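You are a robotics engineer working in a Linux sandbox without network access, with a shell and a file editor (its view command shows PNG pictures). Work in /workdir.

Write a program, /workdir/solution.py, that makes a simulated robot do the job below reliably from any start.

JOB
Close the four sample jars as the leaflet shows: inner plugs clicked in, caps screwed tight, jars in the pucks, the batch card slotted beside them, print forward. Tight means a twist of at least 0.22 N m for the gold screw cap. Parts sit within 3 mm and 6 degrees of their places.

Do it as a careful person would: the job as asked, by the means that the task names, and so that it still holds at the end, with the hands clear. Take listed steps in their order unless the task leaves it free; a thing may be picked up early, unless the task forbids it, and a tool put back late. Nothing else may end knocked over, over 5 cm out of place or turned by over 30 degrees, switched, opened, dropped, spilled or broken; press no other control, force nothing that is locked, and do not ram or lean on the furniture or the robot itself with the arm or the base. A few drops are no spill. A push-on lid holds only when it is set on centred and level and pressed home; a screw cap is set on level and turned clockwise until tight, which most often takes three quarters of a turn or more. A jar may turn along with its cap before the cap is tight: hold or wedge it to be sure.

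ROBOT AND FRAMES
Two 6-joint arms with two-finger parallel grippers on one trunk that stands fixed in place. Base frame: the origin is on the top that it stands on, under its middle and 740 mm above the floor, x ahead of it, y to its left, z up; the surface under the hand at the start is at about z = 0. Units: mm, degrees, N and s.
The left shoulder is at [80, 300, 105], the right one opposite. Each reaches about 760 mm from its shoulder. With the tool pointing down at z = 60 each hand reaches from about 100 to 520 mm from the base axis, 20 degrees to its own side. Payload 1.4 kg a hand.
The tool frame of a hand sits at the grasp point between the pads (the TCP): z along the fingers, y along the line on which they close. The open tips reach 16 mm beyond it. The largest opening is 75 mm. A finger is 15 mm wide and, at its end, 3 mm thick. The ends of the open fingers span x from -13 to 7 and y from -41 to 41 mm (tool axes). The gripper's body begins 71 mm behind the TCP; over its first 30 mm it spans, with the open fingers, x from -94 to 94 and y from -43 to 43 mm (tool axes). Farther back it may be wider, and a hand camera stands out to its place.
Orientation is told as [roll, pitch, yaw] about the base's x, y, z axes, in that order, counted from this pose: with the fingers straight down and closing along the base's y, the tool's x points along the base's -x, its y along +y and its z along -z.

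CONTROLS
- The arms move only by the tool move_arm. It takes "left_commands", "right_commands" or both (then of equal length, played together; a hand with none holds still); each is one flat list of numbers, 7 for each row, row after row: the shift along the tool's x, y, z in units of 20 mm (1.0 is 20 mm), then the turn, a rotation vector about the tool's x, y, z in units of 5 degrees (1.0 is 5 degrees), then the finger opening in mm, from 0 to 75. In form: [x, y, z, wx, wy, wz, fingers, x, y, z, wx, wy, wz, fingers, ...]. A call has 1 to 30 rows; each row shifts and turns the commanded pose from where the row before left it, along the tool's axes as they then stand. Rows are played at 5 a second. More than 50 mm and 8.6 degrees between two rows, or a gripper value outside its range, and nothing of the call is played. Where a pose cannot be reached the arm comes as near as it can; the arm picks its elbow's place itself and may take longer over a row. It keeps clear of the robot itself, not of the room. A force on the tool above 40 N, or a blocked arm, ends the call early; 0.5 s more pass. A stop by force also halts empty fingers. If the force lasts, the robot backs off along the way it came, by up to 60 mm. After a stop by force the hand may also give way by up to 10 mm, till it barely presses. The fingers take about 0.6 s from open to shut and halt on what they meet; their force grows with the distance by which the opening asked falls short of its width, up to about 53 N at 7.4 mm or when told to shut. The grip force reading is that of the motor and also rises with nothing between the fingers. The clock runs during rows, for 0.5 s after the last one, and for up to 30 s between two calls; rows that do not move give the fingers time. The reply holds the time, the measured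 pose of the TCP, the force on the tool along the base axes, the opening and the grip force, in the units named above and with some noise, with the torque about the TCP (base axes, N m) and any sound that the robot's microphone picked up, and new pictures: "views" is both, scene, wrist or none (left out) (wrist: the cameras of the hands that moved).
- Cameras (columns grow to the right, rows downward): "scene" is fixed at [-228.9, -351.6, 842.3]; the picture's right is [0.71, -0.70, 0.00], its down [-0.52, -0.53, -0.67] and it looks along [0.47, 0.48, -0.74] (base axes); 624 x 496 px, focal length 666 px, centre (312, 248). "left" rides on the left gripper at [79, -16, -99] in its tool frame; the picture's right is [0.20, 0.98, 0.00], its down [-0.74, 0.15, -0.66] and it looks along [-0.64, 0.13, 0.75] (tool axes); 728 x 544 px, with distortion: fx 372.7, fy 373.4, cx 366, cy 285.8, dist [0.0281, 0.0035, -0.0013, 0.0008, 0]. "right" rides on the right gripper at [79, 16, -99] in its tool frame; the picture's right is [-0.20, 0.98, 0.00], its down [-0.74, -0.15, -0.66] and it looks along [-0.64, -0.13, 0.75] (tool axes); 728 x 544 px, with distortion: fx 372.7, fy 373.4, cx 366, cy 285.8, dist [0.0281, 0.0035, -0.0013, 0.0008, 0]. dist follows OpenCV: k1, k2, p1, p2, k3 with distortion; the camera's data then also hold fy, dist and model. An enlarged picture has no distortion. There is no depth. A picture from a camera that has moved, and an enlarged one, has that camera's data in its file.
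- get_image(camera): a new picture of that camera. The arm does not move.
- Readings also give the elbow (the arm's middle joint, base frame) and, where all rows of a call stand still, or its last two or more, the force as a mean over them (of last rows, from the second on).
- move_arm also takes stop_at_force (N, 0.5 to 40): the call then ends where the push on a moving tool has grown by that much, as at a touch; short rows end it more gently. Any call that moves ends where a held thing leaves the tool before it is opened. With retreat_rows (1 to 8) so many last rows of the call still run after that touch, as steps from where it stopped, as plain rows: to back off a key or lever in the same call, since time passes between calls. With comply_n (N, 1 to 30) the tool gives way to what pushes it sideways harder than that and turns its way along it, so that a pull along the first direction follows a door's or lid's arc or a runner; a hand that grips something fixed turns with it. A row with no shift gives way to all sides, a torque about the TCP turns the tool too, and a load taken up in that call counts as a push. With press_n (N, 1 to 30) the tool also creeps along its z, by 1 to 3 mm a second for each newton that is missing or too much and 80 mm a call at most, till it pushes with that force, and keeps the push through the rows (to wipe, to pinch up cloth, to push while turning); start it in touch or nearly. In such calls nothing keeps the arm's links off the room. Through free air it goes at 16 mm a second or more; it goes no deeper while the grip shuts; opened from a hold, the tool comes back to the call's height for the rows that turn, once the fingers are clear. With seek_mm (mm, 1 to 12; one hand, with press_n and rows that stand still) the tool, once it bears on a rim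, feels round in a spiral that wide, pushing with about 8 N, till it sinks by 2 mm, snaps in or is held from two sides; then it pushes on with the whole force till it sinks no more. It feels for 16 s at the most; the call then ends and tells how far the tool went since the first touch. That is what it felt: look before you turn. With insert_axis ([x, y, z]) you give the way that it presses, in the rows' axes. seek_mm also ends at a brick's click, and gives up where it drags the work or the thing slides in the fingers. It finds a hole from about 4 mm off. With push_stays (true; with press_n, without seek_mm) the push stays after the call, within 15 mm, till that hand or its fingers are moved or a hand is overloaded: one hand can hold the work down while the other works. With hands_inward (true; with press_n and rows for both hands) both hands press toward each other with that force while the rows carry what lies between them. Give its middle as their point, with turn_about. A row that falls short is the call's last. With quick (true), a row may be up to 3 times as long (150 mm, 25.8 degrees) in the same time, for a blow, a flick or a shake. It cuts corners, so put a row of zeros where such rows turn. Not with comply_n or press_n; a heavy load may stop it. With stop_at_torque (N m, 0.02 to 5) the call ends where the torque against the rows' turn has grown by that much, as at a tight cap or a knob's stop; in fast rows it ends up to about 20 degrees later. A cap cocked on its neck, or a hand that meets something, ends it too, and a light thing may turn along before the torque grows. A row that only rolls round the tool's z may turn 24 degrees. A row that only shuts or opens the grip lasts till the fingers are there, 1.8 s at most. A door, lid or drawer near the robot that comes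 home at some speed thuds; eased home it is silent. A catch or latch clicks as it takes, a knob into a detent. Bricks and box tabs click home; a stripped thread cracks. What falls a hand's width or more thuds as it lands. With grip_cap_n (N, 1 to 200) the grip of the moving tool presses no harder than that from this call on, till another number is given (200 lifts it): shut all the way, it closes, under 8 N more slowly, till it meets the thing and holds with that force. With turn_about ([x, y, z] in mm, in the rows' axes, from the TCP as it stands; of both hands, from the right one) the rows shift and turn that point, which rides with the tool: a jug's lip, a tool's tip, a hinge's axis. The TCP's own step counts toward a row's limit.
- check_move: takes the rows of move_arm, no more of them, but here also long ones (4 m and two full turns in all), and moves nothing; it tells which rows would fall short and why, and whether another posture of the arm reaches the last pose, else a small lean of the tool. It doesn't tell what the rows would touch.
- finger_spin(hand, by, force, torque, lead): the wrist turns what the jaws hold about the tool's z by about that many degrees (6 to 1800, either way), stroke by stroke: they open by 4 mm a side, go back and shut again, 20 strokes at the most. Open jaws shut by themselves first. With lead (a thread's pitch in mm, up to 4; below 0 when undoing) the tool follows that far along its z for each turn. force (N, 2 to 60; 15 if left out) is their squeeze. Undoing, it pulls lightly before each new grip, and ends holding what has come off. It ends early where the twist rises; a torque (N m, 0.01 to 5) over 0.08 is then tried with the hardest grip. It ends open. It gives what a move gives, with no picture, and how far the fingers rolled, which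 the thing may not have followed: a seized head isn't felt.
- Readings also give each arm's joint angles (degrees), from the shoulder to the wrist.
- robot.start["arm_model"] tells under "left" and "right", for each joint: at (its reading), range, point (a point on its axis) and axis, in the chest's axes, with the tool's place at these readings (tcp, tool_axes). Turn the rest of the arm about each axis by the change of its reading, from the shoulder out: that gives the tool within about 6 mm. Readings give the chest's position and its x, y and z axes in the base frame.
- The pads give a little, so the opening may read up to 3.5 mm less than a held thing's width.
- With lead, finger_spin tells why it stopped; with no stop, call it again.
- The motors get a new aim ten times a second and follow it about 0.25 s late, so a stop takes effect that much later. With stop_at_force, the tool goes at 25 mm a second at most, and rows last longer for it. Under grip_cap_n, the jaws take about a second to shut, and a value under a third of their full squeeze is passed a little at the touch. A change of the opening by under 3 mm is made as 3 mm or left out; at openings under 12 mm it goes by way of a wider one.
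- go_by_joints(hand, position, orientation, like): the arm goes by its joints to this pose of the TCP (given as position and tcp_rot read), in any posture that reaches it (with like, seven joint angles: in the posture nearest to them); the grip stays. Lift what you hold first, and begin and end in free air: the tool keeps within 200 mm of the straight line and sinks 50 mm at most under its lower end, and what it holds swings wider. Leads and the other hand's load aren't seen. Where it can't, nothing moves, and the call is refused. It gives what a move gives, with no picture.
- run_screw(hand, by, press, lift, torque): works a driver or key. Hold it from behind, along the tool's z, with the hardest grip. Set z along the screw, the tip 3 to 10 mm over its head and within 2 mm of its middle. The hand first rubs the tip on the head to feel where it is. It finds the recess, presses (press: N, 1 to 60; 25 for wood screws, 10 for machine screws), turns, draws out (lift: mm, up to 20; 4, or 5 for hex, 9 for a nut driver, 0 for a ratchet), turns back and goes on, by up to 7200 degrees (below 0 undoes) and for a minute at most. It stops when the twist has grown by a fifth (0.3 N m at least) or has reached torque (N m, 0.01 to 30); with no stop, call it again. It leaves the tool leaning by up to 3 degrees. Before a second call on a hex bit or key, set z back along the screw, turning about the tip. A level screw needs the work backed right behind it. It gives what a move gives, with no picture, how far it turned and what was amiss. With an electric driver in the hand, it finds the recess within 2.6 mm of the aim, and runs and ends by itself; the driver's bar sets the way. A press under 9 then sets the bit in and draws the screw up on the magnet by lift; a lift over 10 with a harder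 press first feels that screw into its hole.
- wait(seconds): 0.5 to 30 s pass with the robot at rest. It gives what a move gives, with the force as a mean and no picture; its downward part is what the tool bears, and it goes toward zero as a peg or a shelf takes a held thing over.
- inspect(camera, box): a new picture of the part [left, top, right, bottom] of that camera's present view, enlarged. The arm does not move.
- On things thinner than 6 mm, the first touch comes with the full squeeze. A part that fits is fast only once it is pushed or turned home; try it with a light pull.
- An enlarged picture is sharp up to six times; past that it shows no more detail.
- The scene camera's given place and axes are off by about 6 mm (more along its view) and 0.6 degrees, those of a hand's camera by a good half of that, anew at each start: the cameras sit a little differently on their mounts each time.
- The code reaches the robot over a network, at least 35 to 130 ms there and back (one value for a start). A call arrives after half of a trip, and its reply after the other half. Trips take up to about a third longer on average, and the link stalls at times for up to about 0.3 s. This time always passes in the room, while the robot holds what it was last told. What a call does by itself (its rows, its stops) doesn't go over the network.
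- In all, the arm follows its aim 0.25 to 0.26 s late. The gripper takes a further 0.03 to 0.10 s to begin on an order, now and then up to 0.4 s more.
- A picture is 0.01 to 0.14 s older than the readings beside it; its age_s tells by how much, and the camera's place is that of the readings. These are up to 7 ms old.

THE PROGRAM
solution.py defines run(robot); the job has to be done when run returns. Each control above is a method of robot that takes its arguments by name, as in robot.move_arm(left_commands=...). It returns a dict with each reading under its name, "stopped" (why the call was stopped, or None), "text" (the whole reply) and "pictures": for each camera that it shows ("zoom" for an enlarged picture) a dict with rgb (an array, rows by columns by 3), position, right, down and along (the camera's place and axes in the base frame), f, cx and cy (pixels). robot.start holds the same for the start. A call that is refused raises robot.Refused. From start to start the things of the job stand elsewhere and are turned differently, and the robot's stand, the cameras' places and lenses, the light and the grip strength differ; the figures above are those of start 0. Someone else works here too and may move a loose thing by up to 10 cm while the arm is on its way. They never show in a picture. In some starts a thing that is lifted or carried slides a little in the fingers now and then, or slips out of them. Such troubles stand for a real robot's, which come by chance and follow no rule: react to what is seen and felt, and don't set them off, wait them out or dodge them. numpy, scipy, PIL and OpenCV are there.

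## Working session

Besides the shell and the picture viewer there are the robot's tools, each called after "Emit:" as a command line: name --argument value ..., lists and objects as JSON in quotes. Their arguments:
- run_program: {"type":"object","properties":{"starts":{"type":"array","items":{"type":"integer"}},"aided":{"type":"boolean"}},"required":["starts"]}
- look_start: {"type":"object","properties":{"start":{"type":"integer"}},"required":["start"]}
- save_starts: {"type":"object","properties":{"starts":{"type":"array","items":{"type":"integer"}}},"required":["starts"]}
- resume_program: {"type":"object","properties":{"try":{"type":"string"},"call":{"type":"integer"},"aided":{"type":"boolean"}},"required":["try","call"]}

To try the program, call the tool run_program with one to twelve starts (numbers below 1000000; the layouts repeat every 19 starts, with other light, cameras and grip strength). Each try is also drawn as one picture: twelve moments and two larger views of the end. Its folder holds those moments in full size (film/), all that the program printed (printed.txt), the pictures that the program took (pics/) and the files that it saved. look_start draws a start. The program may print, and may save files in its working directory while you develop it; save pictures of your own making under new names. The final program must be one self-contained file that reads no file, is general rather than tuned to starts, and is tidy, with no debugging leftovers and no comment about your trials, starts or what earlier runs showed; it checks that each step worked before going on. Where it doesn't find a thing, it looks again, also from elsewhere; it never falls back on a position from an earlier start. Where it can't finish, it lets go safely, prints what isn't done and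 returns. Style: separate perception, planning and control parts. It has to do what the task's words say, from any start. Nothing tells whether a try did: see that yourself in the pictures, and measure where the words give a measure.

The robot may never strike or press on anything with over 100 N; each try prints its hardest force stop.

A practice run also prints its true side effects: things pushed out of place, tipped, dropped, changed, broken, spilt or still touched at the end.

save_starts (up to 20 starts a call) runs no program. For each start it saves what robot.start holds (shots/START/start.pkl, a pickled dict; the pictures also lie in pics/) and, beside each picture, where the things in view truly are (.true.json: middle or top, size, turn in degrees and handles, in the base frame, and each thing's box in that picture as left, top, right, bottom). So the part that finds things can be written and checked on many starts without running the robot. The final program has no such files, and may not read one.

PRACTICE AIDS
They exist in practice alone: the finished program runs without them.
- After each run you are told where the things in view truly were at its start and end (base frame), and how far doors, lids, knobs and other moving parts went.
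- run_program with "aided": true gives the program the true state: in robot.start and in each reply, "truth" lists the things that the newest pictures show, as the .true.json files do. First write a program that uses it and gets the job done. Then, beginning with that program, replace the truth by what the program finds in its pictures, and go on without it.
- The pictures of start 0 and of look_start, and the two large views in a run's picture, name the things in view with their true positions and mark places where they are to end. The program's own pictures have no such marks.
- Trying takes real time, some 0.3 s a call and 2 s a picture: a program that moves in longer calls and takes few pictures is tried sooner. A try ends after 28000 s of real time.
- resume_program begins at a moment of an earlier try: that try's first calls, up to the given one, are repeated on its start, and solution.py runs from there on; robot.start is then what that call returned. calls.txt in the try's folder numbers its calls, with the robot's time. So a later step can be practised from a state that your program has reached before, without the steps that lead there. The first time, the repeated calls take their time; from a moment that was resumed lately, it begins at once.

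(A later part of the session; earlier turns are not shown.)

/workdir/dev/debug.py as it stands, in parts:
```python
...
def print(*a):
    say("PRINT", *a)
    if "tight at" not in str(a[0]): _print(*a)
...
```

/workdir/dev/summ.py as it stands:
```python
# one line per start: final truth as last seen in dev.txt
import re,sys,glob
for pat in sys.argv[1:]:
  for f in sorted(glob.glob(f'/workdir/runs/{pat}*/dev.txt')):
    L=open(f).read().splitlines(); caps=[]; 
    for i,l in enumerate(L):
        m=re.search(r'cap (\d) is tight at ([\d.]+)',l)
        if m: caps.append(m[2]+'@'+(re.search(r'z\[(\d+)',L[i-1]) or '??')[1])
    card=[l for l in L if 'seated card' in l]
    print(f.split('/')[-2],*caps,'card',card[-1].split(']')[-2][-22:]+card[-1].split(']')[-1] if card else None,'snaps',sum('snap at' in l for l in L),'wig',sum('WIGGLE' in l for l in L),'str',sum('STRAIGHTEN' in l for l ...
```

Emit:
run_program --starts '[200,201,202,203,204,205,206,207,208,209,210,211]' --aided true

```text
start 200: the program ran to its end; ended at 966 s after 646 calls; force stops 0; side effects: none; picture: runs/054_start200/film.png
truly, at the start (base frame, mm): sample jar middle [191.0, 123.0, 21.0], turned 95.0 degrees; sample jar middle [273.0, 122.0, 21.0], turned 90.0 degrees; sample jar middle [152.0, 19.0, 21.0], turned 18.0 degrees; sample jar middle [328.0, 0.0, 21.0], turned 158.0 degrees; batch card middle [434.0, -208.0, 47.0], turned -64.0 degrees; white inner plug middle [259.0, 414.0, 24.0], turned -106.0 degrees; gold screw cap middle [187.0, -81.0, 11.0], turned -13.0 degrees; white inner plug middle [241.0, 351.0, 24.0], turned -106.0 degrees; gold screw cap middle [190.0, -241.0, 11.0], turned -179.0 degrees; white inner plug middle [322.0, 396.0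, 24.0], turned -106.0 degrees; gold screw cap middle [288.0, -92.0, 11.0], turned -89.0 degrees; white inner plug middle [304.0, 333.0, 24.0], turned -106.0 degrees; gold screw cap middle [320.0, -239.0, 11.0], turned -46.0 degrees; card stand middle [434.0, -208.0, 14.0], turned -64.0 degrees; plug board middle [282.0, 374.0, 10.0], turned -106.0 degrees; leaflet middle [636.0, 56.0, 133.0], turned -83.0 degrees
truly, at the end (base frame, mm): sample jar middle [419.0, 98.0, 51.0], turned -62.0 degrees; sample jar middle [420.0, 183.0, 51.0], turned -120.0 degrees; sample jar middle [419.0, 14.0, 51.0], turned -26.0 degrees; batch card middle [420.0, -71.0, 47.0], turned -90.0 degrees; gold screw cap middle [420.0, 267.0, 68.0], turned 26.0 degrees; gold screw cap middle [419.0, 14.0, 68.0], turned -150.0 degrees; gold screw cap middle [420.0, 183.0, 68.0], turned -88.0 degrees; gold screw cap middle [419.0, 98.0, 68.0], turned -41.0 degrees; plug board middle [282.0, 374.0, 10.0], turned -106.0 degrees; card stand middle [434.0, -208.0, 14.0], turned -64.0 degrees
the jar of puck 1: a jar was no longer where it had been seen

start 201: the program ran to its end; ended at 991 s after 651 calls; force stops 0; side effects: none; picture: runs/054_start201/film.png
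truly, at the start (base frame, mm): sample jar middle [216.0, 39.0, 21.0], turned -74.0 degrees; sample jar middle [326.0, 70.0, 21.0], turned 159.0 degrees; sample jar middle [209.0, -69.0, 21.0], turned -154.0 degrees; sample jar middle [307.0, -28.0, 21.0], turned 45.0 degrees; batch card middle [453.0, -309.0, 47.0], turned -126.0 degrees; white inner plug middle [268.0, 308.0, 24.0], turned -92.0 degrees; gold screw cap middle [251.0, -208.0, 11.0], turned 78.0 degrees; white inner plug middle [266.0, 242.0, 24.0], turned -92.0 degrees; gold screw cap middle [249.0, -378.0, 11.0], turned -13.0 degrees; white inner plug middle [334.0, 306.0, 24.0], turned -92.0 degrees; gold screw cap middle [313.0, -110.0, 11.0], turned -93.0 degrees; white inner plug middle [332.0, 240.0, 24.0], turned -92.0 degrees; gold screw cap middle [348.0, -290.0, 11.0], turned 20.0 degrees; card stand middle [453.0, -309.0, 14.0], turned -126.0 degrees; plug board middle [300.0, 274.0, 10.0], turned -92.0 degrees; leaflet middle [668.0, -60.0, 133.0], turned -88.0 degrees
truly, at the end (base frame, mm): sample jar middle [419.0, 83.0, 51.0], turned 0.0 degrees; sample jar middle [420.0, -1.0, 51.0], turned 73.0 degrees; sample jar middle [420.0, -85.0, 51.0], turned -89.0 degrees; batch card middle [420.0, -171.0, 47.0], turned -90.0 degrees; gold screw cap middle [420.0, -1.0, 68.0], turned 82.0 degrees; gold screw cap middle [420.0, -85.0, 68.0], turned 40.0 degrees; white inner plug middle [420.0, -85.0, 70.0], turned 64.0 degrees; gold screw cap middle [420.0, 167.0, 68.0], turned -83.0 degrees; gold screw cap middle [419.0, 83.0, 68.0], turned 36.0 degrees; plug board middle [300.0, 274.0, 10.0], turned -92.0 degrees; card stand middle [453.0, -309.0, 14.0], turned -126.0 degrees
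the jar of puck 2: a jar was no longer where it had been seen

start 202: the program ran to its end; ended at 977 s after 636 calls; force stops 0; side effects: none; picture: runs/054_start202/film.png
truly, at the start (base frame, mm): sample jar middle [305.0, 202.0, 21.0], turned -97.0 degrees; sample jar middle [325.0, 110.0, 21.0], turned -38.0 degrees; sample jar middle [170.0, 30.0, 21.0], turned 72.0 degrees; sample jar middle [285.0, 5.0, 21.0], turned 19.0 degrees; batch card middle [537.0, -208.0, 47.0], turned -75.0 degrees; white inner plug middle [193.0, 363.0, 24.0], turned -74.0 degrees; gold screw cap middle [119.0, -160.0, 11.0], turned -34.0 degrees; white inner plug middle [210.0, 300.0, 24.0], turned -74.0 degrees; gold screw cap middle [234.0, -152.0, 11.0], turned -103.0 degrees; white inner plug middle [256.0, 381.0, 24.0], turned -74.0 degrees; gold screw cap middle [328.0, -131.0, 11.0], turned -89.0 degrees; white inner plug middle [274.0, 317.0, 24.0], turned -74.0 degrees; gold screw cap middle [339.0, -244.0, 11.0], turned 64.0 degrees; card stand middle [537.0, -208.0, 14.0], turned -75.0 degrees; plug board middle [233.0, 340.0, 10.0], turned -74.0 degrees; leaflet middle [642.0, 168.0, 133.0], turned -97.0 degrees
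truly, at the end (base frame, mm): sample jar middle [420.0, 267.0, 51.0], turned 89.0 degrees; sample jar middle [420.0, 98.0, 51.0], turned 153.0 degrees; sample jar middle [419.0, 182.0, 51.0], turned -59.0 degrees; sample jar middle [420.0, 15.0, 51.0], turned -131.0 degrees; batch card middle [420.0, -71.0, 47.0], turned -90.0 degrees; gold screw cap middle [420.0, 15.0, 68.0], turned -64.0 degrees; gold screw cap middle [420.0, 267.0, 68.0], turned -67.0 degrees; gold screw cap middle [419.0, 182.0, 68.0], turned -94.0 degrees; gold screw cap middle [420.0, 98.0, 68.0], turned 75.0 degrees; plug board middle [233.0, 340.0, 10.0], turned -74.0 degrees

start 203: the program ran to its end; ended at 1026 s after 726 calls; force stops 0; side effects: none; picture: runs/054_start203/film.png
truly, at the start (base frame, mm): sample jar middle [295.0, 91.0, 21.0], turned -120.0 degrees; sample jar middle [303.0, 207.0, 21.0], turned -102.0 degrees; sample jar middle [119.0, 110.0, 21.0], turned 134.0 degrees; sample jar middle [296.0, -7.0, 21.0], turned 9.0 degrees; batch card middle [450.0, -233.0, 47.0], turned -112.0 degrees; white inner plug middle [276.0, 398.0, 24.0], turned -107.0 degrees; gold screw cap middle [182.0, -62.0, 11.0], turned 31.0 degrees; white inner plug middle [257.0, 335.0, 24.0], turned -107.0 degrees; gold screw cap middle [126.0, -173.0, 11.0], turned -26.0 degrees; white inner plug middle [339.0, 379.0, 24.0], turned -107.0 degrees; gold screw cap middle [276.0, -86.0, 11.0], turned -88.0 degrees; white inner plug middle [320.0, 316.0, 24.0], turned -107.0 degrees; card stand middle [450.0, -233.0, 14.0], turned -112.0 degrees; plug board middle [298.0, 357.0, 10.0], turned -107.0 degrees; leaflet middle [649.0, 95.0, 133.0], turned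 -89.0 degrees
truly, at the end (base frame, mm): sample jar middle [419.0, 267.0, 51.0], turned 81.0 degrees; sample jar middle [419.0, 98.0, 51.0], turned -17.0 degrees; sample jar middle [420.0, 14.0, 51.0], turned -140.0 degrees; batch card middle [420.0, -71.0, 47.0], turned -90.0 degrees; gold screw cap middle [419.0, 267.0, 68.0], turned 71.0 degrees; gold screw cap middle [420.0, 14.0, 68.0], turned -51.0 degrees; gold screw cap middle [420.0, 183.0, 68.0], turned -95.0 degrees; gold screw cap middle [419.0, 98.0, 68.0], turned -59.0 degrees; plug board middle [298.0, 357.0, 10.0], turned -107.0 degrees; card stand middle [450.0, -233.0, 14.0], turned -112.0 degrees
the cap of puck 3: something is in the way of the right hand

start 204: the program ran to its end; ended at 889 s after 620 calls; force stops 0; side effects: none; picture: runs/054_start204/film.png
truly, at the start (base frame, mm): sample jar middle [234.0, 332.0, 21.0], turned 86.0 degrees; sample jar middle [292.0, 241.0, 21.0], turned 4.0 degrees; sample jar middle [178.0, 173.0, 21.0], turned -93.0 degrees; sample jar middle [316.0, 138.0, 21.0], turned -163.0 degrees; batch card middle [514.0, -51.0, 47.0], turned -92.0 degrees; white inner plug middle [268.0, 521.0, 24.0], turned -112.0 degrees; gold screw cap middle [222.0, 88.0, 11.0], turned -110.0 degrees; white inner plug middle [244.0, 460.0, 24.0], turned -112.0 degrees; gold screw cap middle [116.0, 77.0, 11.0], turned -99.0 degrees; white inner plug middle [329.0, 496.0, 24.0], turned -112.0 degrees; gold screw cap middle [352.0, -3.0, 11.0], turned 85.0 degrees; white inner plug middle [305.0, 435.0, 24.0], turned -112.0 degrees; gold screw cap middle [216.0, -100.0, 11.0], turned 150.0 degrees; plug board middle [286.0, 478.0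, 10.0], turned -112.0 degrees; card stand middle [514.0, -51.0, 14.0], turned -92.0 degrees
truly, at the end (base frame, mm): sample jar middle [420.0, 248.0, 51.0], turned -159.0 degrees; sample jar middle [419.0, 416.0, 51.0], turned -84.0 degrees; sample jar middle [420.0, 165.0, 51.0], turned 91.0 degrees; sample jar middle [421.0, 332.0, 51.0], turned 131.0 degrees; batch card middle [420.0, 77.0, 47.0], turned -90.0 degrees; gold screw cap middle [419.0, 416.0, 68.0], turned -67.0 degrees; gold screw cap middle [421.0, 332.0, 68.0], turned -75.0 degrees; gold screw cap middle [420.0, 248.0, 68.0], turned 78.0 degrees; gold screw cap middle [420.0, 165.0, 68.0], turned 178.0 degrees; plug board middle [286.0, 478.0, 10.0], turned -112.0 degrees

start 205: the program ran to its end; ended at 1329 s after 837 calls; force stops 0; side effects: none; picture: runs/054_start205/film.png
truly, at the start (base frame, mm): sample jar middle [245.0, 99.0, 21.0], turned -82.0 degrees; sample jar middle [308.0, 0.0, 21.0], turned 57.0 degrees; sample jar middle [169.0, 66.0, 21.0], turned -171.0 degrees; sample jar middle [285.0, -91.0, 21.0], turned -68.0 degrees; batch card middle [481.0, -341.0, 47.0], turned -74.0 degrees; white inner plug middle [253.0, 308.0, 24.0], turned -89.0 degrees; gold screw cap middle [178.0, -104.0, 11.0], turned -68.0 degrees; white inner plug middle [254.0, 242.0, 24.0], turned -89.0 degrees; gold screw cap middle [265.0, -375.0, 11.0], turned -152.0 degrees; white inner plug middle [319.0, 309.0, 24.0], turned -89.0 degrees; white inner plug middle [320.0, 243.0, 24.0], turned -89.0 degrees; gold screw cap middle [378.0, -315.0, 11.0], turned -92.0 degrees; card stand middle [481.0, -341.0, 14.0], turned -74.0 degrees; plug board middle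 [287.0, 276.0, 10.0], turned -89.0 degrees; leaflet middle [617.0, 83.0, 133.0], turned -80.0 degrees; red tote middle [700.0, 520.0, 45.0], turned -86.0 degrees
truly, at the end (base frame, mm): sample jar middle [421.0, 82.0, 51.0], turned 132.0 degrees; sample jar middle [420.0, -86.0, 51.0], turned -139.0 degrees; sample jar middle [421.0, 166.0, 51.0], turned 59.0 degrees; sample jar middle [420.0, -2.0, 51.0], turned -164.0 degrees; batch card middle [420.0, -172.0, 47.0], turned -90.0 degrees; white inner plug middle [420.0, -86.0, 70.0], turned -13.0 degrees; gold screw cap middle [421.0, 166.0, 68.0], turned -71.0 degrees; white inner plug middle [420.0, -2.0, 70.0], turned 156.0 degrees; gold screw cap middle [420.0, -86.0, 68.0], turned -174.0 degrees; gold screw cap middle [421.0, 82.0, 68.0], turned -74.0 degrees; gold screw cap middle [420.0, -2.0, 68.0], turned -51.0 degrees; plug board middle [287.0, 276.0, 10.0], turned -89.0 degrees; card stand middle [480.0, -341.0, 14.0], turned -74.0 degrees
the plug of puck 1: the left arm lost the plug

start 206: the program ran to its end; ended at 1040 s after 666 calls; force stops 0; side effects: none; picture: runs/054_start206/film.png
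truly, at the start (base frame, mm): sample jar middle [217.0, 106.0, 21.0], turned -93.0 degrees; sample jar middle [300.0, 65.0, 21.0], turned -68.0 degrees; sample jar middle [204.0, -22.0, 21.0], turned -29.0 degrees; sample jar middle [321.0, -49.0, 21.0], turned -145.0 degrees; batch card middle [537.0, -290.0, 47.0], turned -97.0 degrees; white inner plug middle [193.0, 264.0, 24.0], turned -90.0 degrees; gold screw cap middle [209.0, -203.0, 11.0], turned -66.0 degrees; white inner plug middle [192.0, 198.0, 24.0], turned -90.0 degrees; gold screw cap middle [175.0, -313.0, 11.0], turned 60.0 degrees; white inner plug middle [259.0, 264.0, 24.0], turned -90.0 degrees; gold screw cap middle [310.0, -199.0, 11.0], turned 162.0 degrees; gold screw cap middle [435.0, -311.0, 11.0], turned 99.0 degrees; card stand middle [537.0, -290.0, 14.0], turned -97.0 degrees; plug board middle [225.0, 231.0, 10.0], turned -90.0 degrees; leaflet middle [596.0, 0.0, 133.0], turned -90.0 degrees; red tote middle [700.0, 520.0, 45.0], turned -86.0 degrees
truly, at the end (base frame, mm): sample jar middle [419.0, 83.0, 51.0], turned 127.0 degrees; sample jar middle [420.0, -1.0, 51.0], turned -170.0 degrees; sample jar middle [420.0, -85.0, 51.0], turned 68.0 degrees; batch card middle [420.0, -171.0, 47.0], turned -90.0 degrees; white inner plug middle [420.0, -85.0, 70.0], turned 50.0 degrees; gold screw cap middle [420.0, -1.0, 68.0], turned -56.0 degrees; white inner plug middle [420.0, -1.0, 70.0], turned 165.0 degrees; gold screw cap middle [420.0, -85.0, 68.0], turned 8.0 degrees; gold screw cap middle [420.0, 166.0, 68.0], turned 177.0 degrees; gold screw cap middle [419.0, 83.0, 68.0], turned 120.0 degrees; plug board middle [225.0, 231.0, 10.0], turned -90.0 degrees; card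 stand middle [538.0, -290.0, 14.0], turned -98.0 degrees

start 207: the program ran to its end; ended at 898 s after 582 calls; force stops 0; side effects: none; picture: runs/054_start207/film.png
truly, at the start (base frame, mm): sample jar middle [164.0, 140.0, 21.0], turned -168.0 degrees; sample jar middle [290.0, 93.0, 21.0], turned -80.0 degrees; sample jar middle [123.0, 49.0, 21.0], turned 178.0 degrees; sample jar middle [304.0, 11.0, 21.0], turned 19.0 degrees; batch card middle [459.0, -244.0, 47.0], turned -112.0 degrees; white inner plug middle [217.0, 322.0, 24.0], turned -80.0 degrees; gold screw cap middle [214.0, -149.0, 11.0], turned -141.0 degrees; white inner plug middle [229.0, 257.0, 24.0], turned -80.0 degrees; gold screw cap middle [104.0, -108.0, 11.0], turned 108.0 degrees; white inner plug middle [282.0, 334.0, 24.0], turned -80.0 degrees; gold screw cap middle [341.0, -107.0, 11.0], turned 100.0 degrees; white inner plug middle [294.0, 269.0, 24.0], turned -80.0 degrees; gold screw cap middle [336.0, -193.0, 11.0], turned -78.0 degrees; card stand middle [459.0, -244.0, 14.0], turned -112.0 degrees; plug board middle [256.0, 295.0, 10.0], turned -80.0 degrees; leaflet middle [661.0, 45.0, 133.0], turned -85.0 degrees
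truly, at the end (base frame, mm): sample jar middle [419.0, 99.0, 51.0], turned 26.0 degrees; sample jar middle [420.0, 183.0, 51.0], turned 125.0 degrees; sample jar middle [421.0, 267.0, 51.0], turned 55.0 degrees; sample jar middle [421.0, 14.0, 51.0], turned -136.0 degrees; batch card middle [421.0, -72.0, 47.0], turned -90.0 degrees; gold screw cap middle [421.0, 267.0, 68.0], turned -119.0 degrees; gold screw cap middle [419.0, 99.0, 68.0], turned 103.0 degrees; gold screw cap middle [420.0, 183.0, 68.0], turned 109.0 degrees; gold screw cap middle [421.0, 14.0, 68.0], turned -89.0 degrees; plug board middle [256.0, 295.0, 10.0], turned -80.0 degrees; card stand middle [458.0, -243.0, 14.0], turned -112.0 degrees

start 208: the program ran to its end; ended at 963 s after 627 calls; force stops 0; side effects: none; picture: runs/054_start208/film.png
truly, at the start (base frame, mm): sample jar middle [138.0, 125.0, 21.0], turned -34.0 degrees; sample jar middle [303.0, 139.0, 21.0], turned 59.0 degrees; sample jar middle [175.0, 34.0, 21.0], turned 61.0 degrees; sample jar middle [310.0, -22.0, 21.0], turned -11.0 degrees; batch card middle [541.0, -206.0, 47.0], turned -96.0 degrees; white inner plug middle [236.0, 336.0, 24.0], turned -81.0 degrees; gold screw cap middle [221.0, -106.0, 11.0], turned -45.0 degrees; white inner plug middle [246.0, 271.0, 24.0], turned -81.0 degrees; gold screw cap middle [231.0, -200.0, 11.0], turned 147.0 degrees; white inner plug middle [301.0, 347.0, 24.0], turned -81.0 degrees; gold screw cap middle [452.0, -190.0, 11.0], turned 20.0 degrees; white inner plug middle [312.0, 282.0, 24.0], turned -81.0 degrees; gold screw cap middle [386.0, -310.0, 11.0], turned -167.0 degrees; plug board middle [274.0, 309.0, 10.0], turned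 -81.0 degrees; card stand middle [541.0, -206.0, 14.0], turned -96.0 degrees; leaflet middle [652.0, 132.0, 133.0], turned -110.0 degrees
truly, at the end (base frame, mm): sample jar middle [420.0, 98.0, 51.0], turned -129.0 degrees; sample jar middle [420.0, 183.0, 51.0], turned -103.0 degrees; sample jar middle [420.0, 266.0, 51.0], turned -70.0 degrees; sample jar middle [420.0, 15.0, 51.0], turned -135.0 degrees; batch card middle [420.0, -72.0, 47.0], turned -90.0 degrees; gold screw cap middle [420.0, 266.0, 68.0], turned -10.0 degrees; gold screw cap middle [420.0, 183.0, 68.0], turned 144.0 degrees; gold screw cap middle [420.0, 15.0, 68.0], turned 18.0 degrees; gold screw cap middle [420.0, 98.0, 68.0], turned -147.0 degrees; plug board middle [274.0, 309.0, 10.0], turned -81.0 degrees

start 209: the program ran to its end; ended at 960 s after 658 calls; force stops 0; side effects: none; picture: runs/054_start209/film.png
truly, at the start (base frame, mm): sample jar middle [252.0, 96.0, 21.0], turned 75.0 degrees; sample jar middle [336.0, 122.0, 21.0], turned -65.0 degrees; sample jar middle [164.0, 10.0, 21.0], turned 106.0 degrees; sample jar middle [281.0, -8.0, 21.0], turned -142.0 degrees; batch card middle [479.0, -231.0, 47.0], turned -121.0 degrees; white inner plug middle [252.0, 378.0, 24.0], turned -96.0 degrees; gold screw cap middle [120.0, -80.0, 11.0], turned 8.0 degrees; white inner plug middle [244.0, 312.0, 24.0], turned -96.0 degrees; gold screw cap middle [196.0, -183.0, 11.0], turned -4.0 degrees; white inner plug middle [317.0, 370.0, 24.0], turned -96.0 degrees; gold screw cap middle [353.0, -156.0, 11.0], turned -110.0 degrees; white inner plug middle [310.0, 305.0, 24.0], turned -96.0 degrees; gold screw cap middle [384.0, -259.0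, 11.0], turned 74.0 degrees; card stand middle [479.0, -231.0, 14.0], turned -121.0 degrees; plug board middle [281.0, 341.0, 10.0], turned -96.0 degrees; leaflet middle [628.0, 124.0, 133.0], turned -95.0 degrees
truly, at the end (base frame, mm): sample jar middle [420.0, 183.0, 51.0], turned -73.0 degrees; sample jar middle [420.0, 99.0, 51.0], turned 116.0 degrees; sample jar middle [421.0, 266.0, 51.0], turned -22.0 degrees; sample jar middle [419.0, 15.0, 51.0], turned 69.0 degrees; batch card middle [420.0, -71.0, 47.0], turned -90.0 degrees; gold screw cap middle [421.0, 266.0, 68.0], turned 55.0 degrees; gold screw cap middle [419.0, 15.0, 68.0], turned 9.0 degrees; gold screw cap middle [420.0, 183.0, 68.0], turned -111.0 degrees; gold screw cap middle [420.0, 99.0, 68.0], turned 82.0 degrees; plug board middle [281.0, 341.0, 10.0], turned -96.0 degrees; card stand middle [479.0, -231.0, 14.0], turned -121.0 degrees

start 210: the program ran to its end; ended at 1460 s after 1127 calls; force stops 1, the hardest at 40 N; side effects: none; picture: runs/054_start210/film.png
truly, at the start (base frame, mm): sample jar middle [338.0, 294.0, 21.0], turned -155.0 degrees; sample jar middle [239.0, 227.0, 21.0], turned 94.0 degrees; sample jar middle [326.0, 185.0, 21.0], turned -49.0 degrees; batch card middle [495.0, -6.0, 47.0], turned -113.0 degrees; white inner plug middle [205.0, 538.0, 24.0], turned -67.0 degrees; gold screw cap middle [137.0, 192.0, 11.0], turned -159.0 degrees; white inner plug middle [231.0, 478.0, 24.0], turned -67.0 degrees; gold screw cap middle [135.0, -6.0, 11.0], turned 26.0 degrees; white inner plug middle [266.0, 564.0, 24.0], turned -67.0 degrees; gold screw cap middle [237.0, 78.0, 11.0], turned -146.0 degrees; white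 inner plug middle [292.0, 503.0, 24.0], turned -67.0 degrees; gold screw cap middle [352.0, 27.0, 11.0], turned -136.0 degrees; leaflet middle [662.0, 338.0, 133.0], turned -96.0 degrees; plug board middle [248.0, 521.0, 10.0], turned -67.0 degrees; card stand middle [495.0, -6.0, 14.0], turned -113.0 degrees
truly, at the end (base frame, mm): sample jar middle [420.0, 298.0, 51.0], turned -78.0 degrees; sample jar middle [419.0, 466.0, 51.0], turned 115.0 degrees; sample jar middle [420.0, 215.0, 51.0], turned -79.0 degrees; sample jar middle [420.0, 383.0, 51.0], turned -118.0 degrees; batch card middle [292.0, -193.0, 30.0], turned -146.0 degrees; gold screw cap middle [420.0, 215.0, 68.0], turned 166.0 degrees; gold screw cap middle [420.0, 383.0, 68.0], turned 71.0 degrees; gold screw cap middle [419.0, 466.0, 68.0], turned -98.0 degrees; gold screw cap middle [420.0, 298.0, 68.0], turned -138.0 degrees; plug board middle [248.0, 521.0, 10.0], turned -67.0 degrees
the cap of puck 4: the left arm stopped in row 2 (left hand): the force on the tool passed its limit at 40 N (the readings are from after the stop); the commanded pose is now the measured one
the batch card: the card did not go into the slot
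the batch card: the card did not go into the slot
the batch card: the card did not go into the slot
the batch card: the card did not go into the slot
the batch card: the card did not go into the slot
the batch card: the card did not go into the slot
Not done: the batch card (the card did not go into the slot)

start 211: the program ran to its end; ended at 1071 s after 675 calls; force stops 0; side effects: none; picture: runs/054_start211/film.png
truly, at the start (base frame, mm): sample jar middle [216.0, 106.0, 21.0], turned -51.0 degrees; sample jar middle [311.0, 50.0, 21.0], turned 144.0 degrees; sample jar middle [167.0, -12.0, 21.0], turned 117.0 degrees; sample jar middle [277.0, -41.0, 21.0], turned 13.0 degrees; batch card middle [516.0, -274.0, 47.0], turned -67.0 degrees; white inner plug middle [197.0, 266.0, 24.0], turned -90.0 degrees; gold screw cap middle [132.0, -141.0, 11.0], turned 79.0 degrees; white inner plug middle [197.0, 200.0, 24.0], turned -90.0 degrees; gold screw cap middle [165.0, -323.0, 11.0], turned -157.0 degrees; white inner plug middle [263.0, 266.0, 24.0], turned -90.0 degrees; gold screw cap middle [315.0, -196.0, 11.0], turned -86.0 degrees; white inner plug middle [263.0, 200.0, 24.0], turned -90.0 degrees; gold screw cap middle [214.0, -207.0, 11.0], turned -88.0 degrees; card stand middle [516.0, -274.0, 14.0], turned -67.0 degrees; plug board middle [230.0, 233.0, 10.0], turned -90.0 degrees; leaflet middle [632.0, 48.0, 133.0], turned -81.0 degrees
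truly, at the end (base frame, mm): sample jar middle [421.0, 165.0, 51.0], turned 154.0 degrees; sample jar middle [419.0, -86.0, 51.0], turned 4.0 degrees; sample jar middle [420.0, 83.0, 51.0], turned -11.0 degrees; sample jar middle [420.0, -2.0, 51.0], turned -117.0 degrees; batch card middle [420.0, -172.0, 47.0], turned -90.0 degrees; white inner plug middle [419.0, -86.0, 70.0], turned 68.0 degrees; gold screw cap middle [420.0, -2.0, 68.0], turned 66.0 degrees; white inner plug middle [420.0, -2.0, 70.0], turned 163.0 degrees; gold screw cap middle [419.0, -86.0, 68.0], turned -122.0 degrees; gold screw cap middle [421.0, 165.0, 68.0], turned -76.0 degrees; gold screw cap middle [420.0, 83.0, 68.0], turned -59.0 degrees; plug board middle [230.0, 233.0, 10.0], turned -90.0 degrees; card stand middle [516.0, -274.0, 14.0], turned -67.0 degrees
the cap of puck 2: a cap was no longer where it had been seen
the cap of puck 2: a cap was no longer where it had been seen
```

```bash
cd /workdir; python3 dev/summ.py 054; awk '/== the cap of puck 4/{p=1} p' runs/054_start210/dev.txt | cut -c1-230 | head -90
```

```text
054_start200 0.35@58 0.33@58 0.37@58 0.33@58 card z[12.0, 82.0t0y-90 snaps 4 wig 0 str 0 rec 1
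054_start201 0.32@58 0.38@58 0.34@58 0.35@58 card z[12.0, 82.0t0y-90 snaps 4 wig 0 str 0 rec 1
054_start202 0.35@58 0.35@58 0.35@58 0.31@58 card z[12.0, 82.0t0y-90 snaps 4 wig 1 str 0 rec 0
054_start203 0.39@58 0.30@58 0.32@58 0.34@58 card z[12.0, 82.0t0y-90 snaps 4 wig 1 str 0 rec 1
054_start204 0.33@58 0.37@58 0.30@58 0.36@58 card z[12.0, 82.0t0y-90 snaps 4 wig 0 str 0 rec 0
054_start205 0.33@58 0.32@58 0.32@58 0.31@58 card z[12.0, 82.0t0y-90 snaps 4 wig 1 str 0 rec 1
054_start206 0.37@58 0.47@58 0.29@58 0.29@58 card z[12.0, 82.0t0y-90 snaps 4 wig 0 str 0 rec 0
054_start207 0.34@58 0.37@58 0.42@58 0.38@58 card z[12.0, 82.0t2y-90 snaps 4 wig 0 str 0 rec 0
054_start208 0.42@58 0.39@58 0.35@58 0.36@58 card z[12.0, 82.0t0y-90 snaps 4 wig 0 str 1 rec 0
054_start209 0.33@58 0.34@58 0.29@58 0.30@58 card z[12.0, 82.0t0y-90 snaps 4 wig 1 str 0 rec 0
054_start210 0.39@58 0.34@58 0.35@58 0.30@58 card None snaps 4 wig 21 str 0 rec 7
054_start211 0.30@58 0.33@58 0.38@58 0.44@58 card z[12.0, 82.0t0y-90 snaps 4 wig 1 str 0 rec 2
[794 #556] == the cap of puck 4 real 885
[794 #557] PLAN left cap [140.2 193.1   0. ] -> [422.6 215.9  57.5] merit 11.7 lean 5 grip [-2.   0.  22.5] heading 45 
[799 #559]   confirm cap True 0.96/131 R0.80/65 [139.9 192.7   0. ] moved [-0.3 -0.4  0. ] dz 1.0 T[137, 192]z[0.0, 21.0]t0y-159
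[801 #561]   confirm cap True 0.90/122 r0.00/0 [140.5 193.1   0. ] moved [0.5 0.4 0. ] dz 0.8 T[137, 192]z[0.0, 21.0]t0y-159
[804 #563]   grip w 54.9 31.9
[804 #563]   tips at 4.0
[810 #567]   held 0.89/140 [-0.   0.6  0.3 -0.   0.1  0. ] R0.81/217 w 54.9 at [422.1 214.5 103.4] t0 T[419, 213]z[93.0, 114.0]t0y-149
[812 #569]   held 0.90/141 [-0.1 -0.   0.2 -0.   0.   0. ] R0.78/204 w 54.9 at [422.8 214.4  91.3] t0 T[420, 213]z[80.0, 102.0]t0y-149
[816 #572]   down [ 0.3  0.2  3.1  0.1 -0.3  0.1] [3.0, -0.6, 2.6]
[820 #575]   turn 60 F7
[829 #579]   stand_over cap left lean 30 stroke 104.0 merit 13.1
[829 #580]   seated cap 0.77/106 R0.81/83 [-0.   0.8  2.5  0.6  0.1 -0. ] T[420, 215]z[60.0, 81.0]t0y152
[842 #593]   feel F0 twist 0.04
[847 #597]   grip w 54.6 54.0
[854 #600]   turn 104 F14
[861 #604]   grip w 54.6 53.5
[868 #607]   turn 104 F14
[874 #610]   grip w 54.9 53.9
[880 #613]   turn 104 F14
[887 #616]   grip w 54.6 54.0
[895 #622]    * stopped in row 2 (left hand): the force on the tool passed its limit at 40 N (the readings are from after the stop); the commanded pose is now the measured one
[895 #622] PRINT the cap of puck 4: the left arm stopped in row 2 (left hand): the force on the tool passed its limit at 40 N (the readings are from after the stop); the commanded pose is now the measured one
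[895 #622]   RECOVER
[900 #625]   stand_over cap left lean 30 stroke 104.0 merit 13.1
[900 #626]   seated cap 0.85/115 R0.70/66 [-0.1 -1.3  0.2  0.7  0.1 -0. ] T[420, 213]z[58.0, 79.0]t0y168
[915 #641]   feel F0 twist 0.05
[920 #645]   grip w 54.2 53.8
[927 #648]   turn 104 F14
[932 #651]   grip w 54.9 53.8
[939 #654]   turn 104 F14
[945 #657]   grip w 54.9 54.4
[952 #660]   turn 104 F14
[958 #663]   grip w 54.9 54.1
[970 #672]   feel F36 twist 0.35
[972 #675]   seated cap 0.61/83 R0.74/150 [-0.3  0.7  0.2  0.1  0.1 -0. ] T[420, 215]z[58.0, 79.0]t0y166
[972 #675] PRINT cap 4 is tight at 0.30 N m
[972 #675] == the batch card real 1053
[978 #677] PLAN right card [497.6  -4.1  12. ] -> [422.8 129.9  12. ] merit 10.9 lean 40 grip [-0.  -8.5 43.9] heading 32 
[983 #679]   confirm card True 0.78/73 R0.85/152 [501.7   3.9  12. ] moved [4. 8. 0.] dz -0.5 T[495, -6]z[12.0, 82.0]t0y-113
[985 #681]   confirm card True 0.83/82 R0.78/148 [502.6   5.3  12. ] moved [1.  1.4 0. ] dz -1.8 T[495, -6]z[12.0, 82.0]t0y-113
[993 #685]   grip w 1.4 28.0
[993 #685]   tips at 24.6
[998 #688]   held 1.00/74 [ 0.1  1.7 -3.  -5.2  0.9 -0.9] R0.80/98 w 1.4 at [421.8 135.   72.8] t6 T[418, 118]z[40.0, 111.0]t1y-90
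[999 #690]   held 1.00/74 [ 0.  -0.1  0.   0.2 -0.  -0.1] R0.86/114 w 1.4 at [420.4 131.3  63.5] t0 T[416, 116]z[28.0, 102.0]t4y-89
[1004 #694]   WIGGLE
[1017 #707]   held 1.00/73 [ 0.1 -0.7 -0.4 -1.7 -0.   0. ] R0.80/90 w 1.4 at [424.1 129.5  79.4] t1 T[420, 112]z[45.0, 118.0]t3y-89
[1019 #709]   held 1.00/73 [ 0.  -0.   0.2 -0.2 -0.   0. ] R0.88/113 w 1.4 at [421.6 129.   62.9] t1 T[417, 113]z[28.0, 101.0]t3y-89
[1024 #714]   WIGGLE
[1039 #728]   held 1.00/74 [ 0.1 -0.3 -0.2 -1.  -0.   0. ] R0.75/80 w 1.4 at [424.  131.3  84.6] t1 T[420, 113]z[50.0, 123.0]t4y-89
[1040 #730]   held 1.00/74 [ 0.  -0.1 -0.1 -0.5 -0.  -0. ] R0.85/97 w 1.4 at [423.4 131.   72. ] t1 T[419, 112]z[37.0, 111.0]t4y-89
[1044 #733]   WIGGLE
[1056 #743] PRINT the batch card: the card did not go into the slot
[1056 #743]   RECOVER
[1057 #745]   held 1.00/74 [ 0.1 -0.6 -0.1 -1.  -0.1  0. ] R0.69/75 w 1.4 at [423.3 131.   83.8] t1 T[420, 112]z[49.0, 122.0]t3y-89
[1058 #747]   held 1.00/75 [ 0.  -0.  -0.1 -0.4  0.  -0. ] R0.88/104 w 1.4 at [423.4 131.3  71.8] t0 T[420, 112]z[37.0, 110.0]t3y-89
[1066 #755]   WIGGLE
[1080 #769]   held 1.00/74 [ 0.1 -0.5 -0.1 -0.6 -0.1  0. ] R0.84/97 w 1.4 at [422.8 129.6  80.2] t1 T[419, 110]z[47.0, 119.0]t2y-89
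[1082 #771]   held 1.00/74 [ 0.  -0.  -0.1 -0.6 -0.  -0. ] R0.84/109 w 1.4 at [422.2 128.1  68.7] t1 T[418, 110]z[35.0, 107.0]t3y-89
[1085 #773]   WIGGLE
[1100 #787]   held 1.00/75 [ 0.1 -0.5 -0.1 -1.  -0.   0. ] R0.71/78 w 1.4 at [422.2 130.5  83.1] t1 
[1101 #789]   held 1.00/75 [ 0.  -0.1 -0.1 -0.1 -0.1  0. ] R0.88/111 w 1.4 at [422.3 128.2  68.6] t0 T[418, 109]z[35.0, 107.0]t3y-89
[1107 #795]   WIGGLE
[1119 #806] PRINT the batch card: the card did not go into the slot
[1119 #806]   RECOVER
[1121 #808]   held 0.99/74 [ 0.1 -0.3  0.1 -0.5  0.   0. ] R0.79/93 w 1.4 at [421.9 131.5  80.3] t0 T[418, 112]z[47.0, 119.0]t2y-89
[1122 #810]   held 1.00/75 [ 0.  -0.1 -0.1 -0.6 -0.   0. ] R0.83/104 w 1.4 at [421.6 130.9  69.7] t1 T[417, 111]z[36.0, 108.0]t2y-89
[1129 #817]   WIGGLE
[1143 #830]   held 0.99/74 [ 0.  -0.1  0.1  0.3 -0.  -0. ] R0.77/88 w 1.4 at [423.1 130.2  84.6] t1 
[1144 #832]   held 1.00/75 [ 0.  -0.1 -0.1 -0.1 -0.   0. ] R0.88/105 w 1.4 at [422.8 129.3  74.6] t1 
[1152 #840]   WIGGLE
[1166 #853]   held 0.99/74 [ 0.1 -0.3 -0.  -0.8 -0.   0. ] R0.77/89 w 1.4 at [422.8 130.5  83.3] t1 
[1167 #855]   held 1.00/75 [-0.  -0.1 -0.2  0.1 -0.1  0. ] R0.86/104 w 1.4 at [421.8 130.1  69.8] t1 
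[1171 #858]   WIGGLE
[1184 #869] PRINT the batch card: the card did not go into the slot
[1184 #869]   RECOVER
[1185 #871]   held 0.97/74 [ 0.1 -0.3  0.1 -1.  -0.   0. ] R0.78/91 w 1.4 at [423.2 132.   81.1] t1 
[1186 #873]   held 1.00/76 [-0.  -0.  -0.1  0.2 -0.   0. ] R0.88/110 w 1.4 at [422.3 131.4  68.5] t0 
[1190 #875]   WIGGLE
[1202 #887]   held 0.97/73 [ 0.1 -0.2  0.1 -0.6 -0.  -0. ] R0.81/96 w 1.4 at [423.4 130.3  79.9] t0 
[1204 #889]   held 1.00/75 [ 0.  -0.1 -0.1 -0.2 -0.   0. ] R0.83/97 w 1.4 at [423.1 130.9  71.1] t0 
[1208 #892]   WIGGLE
[1221 #904]   held 0.99/74 [ 0.  -0.1  0.  -0.4  0.   0. ] R0.78/91 w 1.4 at [423.  130.5  78. ] t1 
[1222 #906]   held 1.00/75 [ 0.  -0.1 -0.1 -0.3 -0.   0. ] R0.85/106 w 1.4 at [422.4 128.8  67.6] t0 
[1228 #911]   WIGGLE
[1240 #922] PRINT the batch card: the card did not go into the slot
[1240 #922]   RECOVER
[1241 #924]   held 0.97/73 [ 0.  -0.2  0.1 -0.1 -0.   0. ] R0.74/86 w 1.4 at [423.3 131.1  80.4] t1 
[1242 #926]   held 0.99/74 [-0.  -0.  -0.1 -0.2 -0.   0. ] R0.83/100 w 1.4 at [422.5 130.7  71.2] t0 
[1250 #934]   WIGGLE
[1263 #946]   held 0.99/74 [ 0.  -0.1  0.  -0.3 -0.  -0. ] R0.84/98 w 1.4 at [422.9 131.1  77.8] t1 
```

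```bash
cd /workdir; ls runs/054_start210/o06[789]* ; python3 - <<'EOF'
import cv2, numpy as np, glob
fs=sorted(glob.glob('/workdir/runs/054_start210/o06[789]*'))
fs=[f for f in fs if 'seated' not in f][:4]; print(fs)
ims=[cv2.imread(f) for f in fs]
ims=[cv2.resize(i,None,fx=0.85,fy=0.85,interpolation=cv2.INTER_AREA) for i in ims]
cv2.imwrite('/workdir/v/a.png',np.vstack([np.hstack(ims[:2]),np.hstack(ims[2:4])]))
EOF
```

```text
runs/054_start210/o0675_seated_cap.jpg
runs/054_start210/o0679_confirm.jpg
runs/054_start210/o0681_confirm.jpg
runs/054_start210/o0688_held.jpg
runs/054_start210/o0690_held.jpg
['/workdir/runs/054_start210/o0679_confirm.jpg', '/workdir/runs/054_start210/o0681_confirm.jpg', '/workdir/runs/054_start210/o0688_held.jpg', '/workdir/runs/054_start210/o0690_held.jpg']
```

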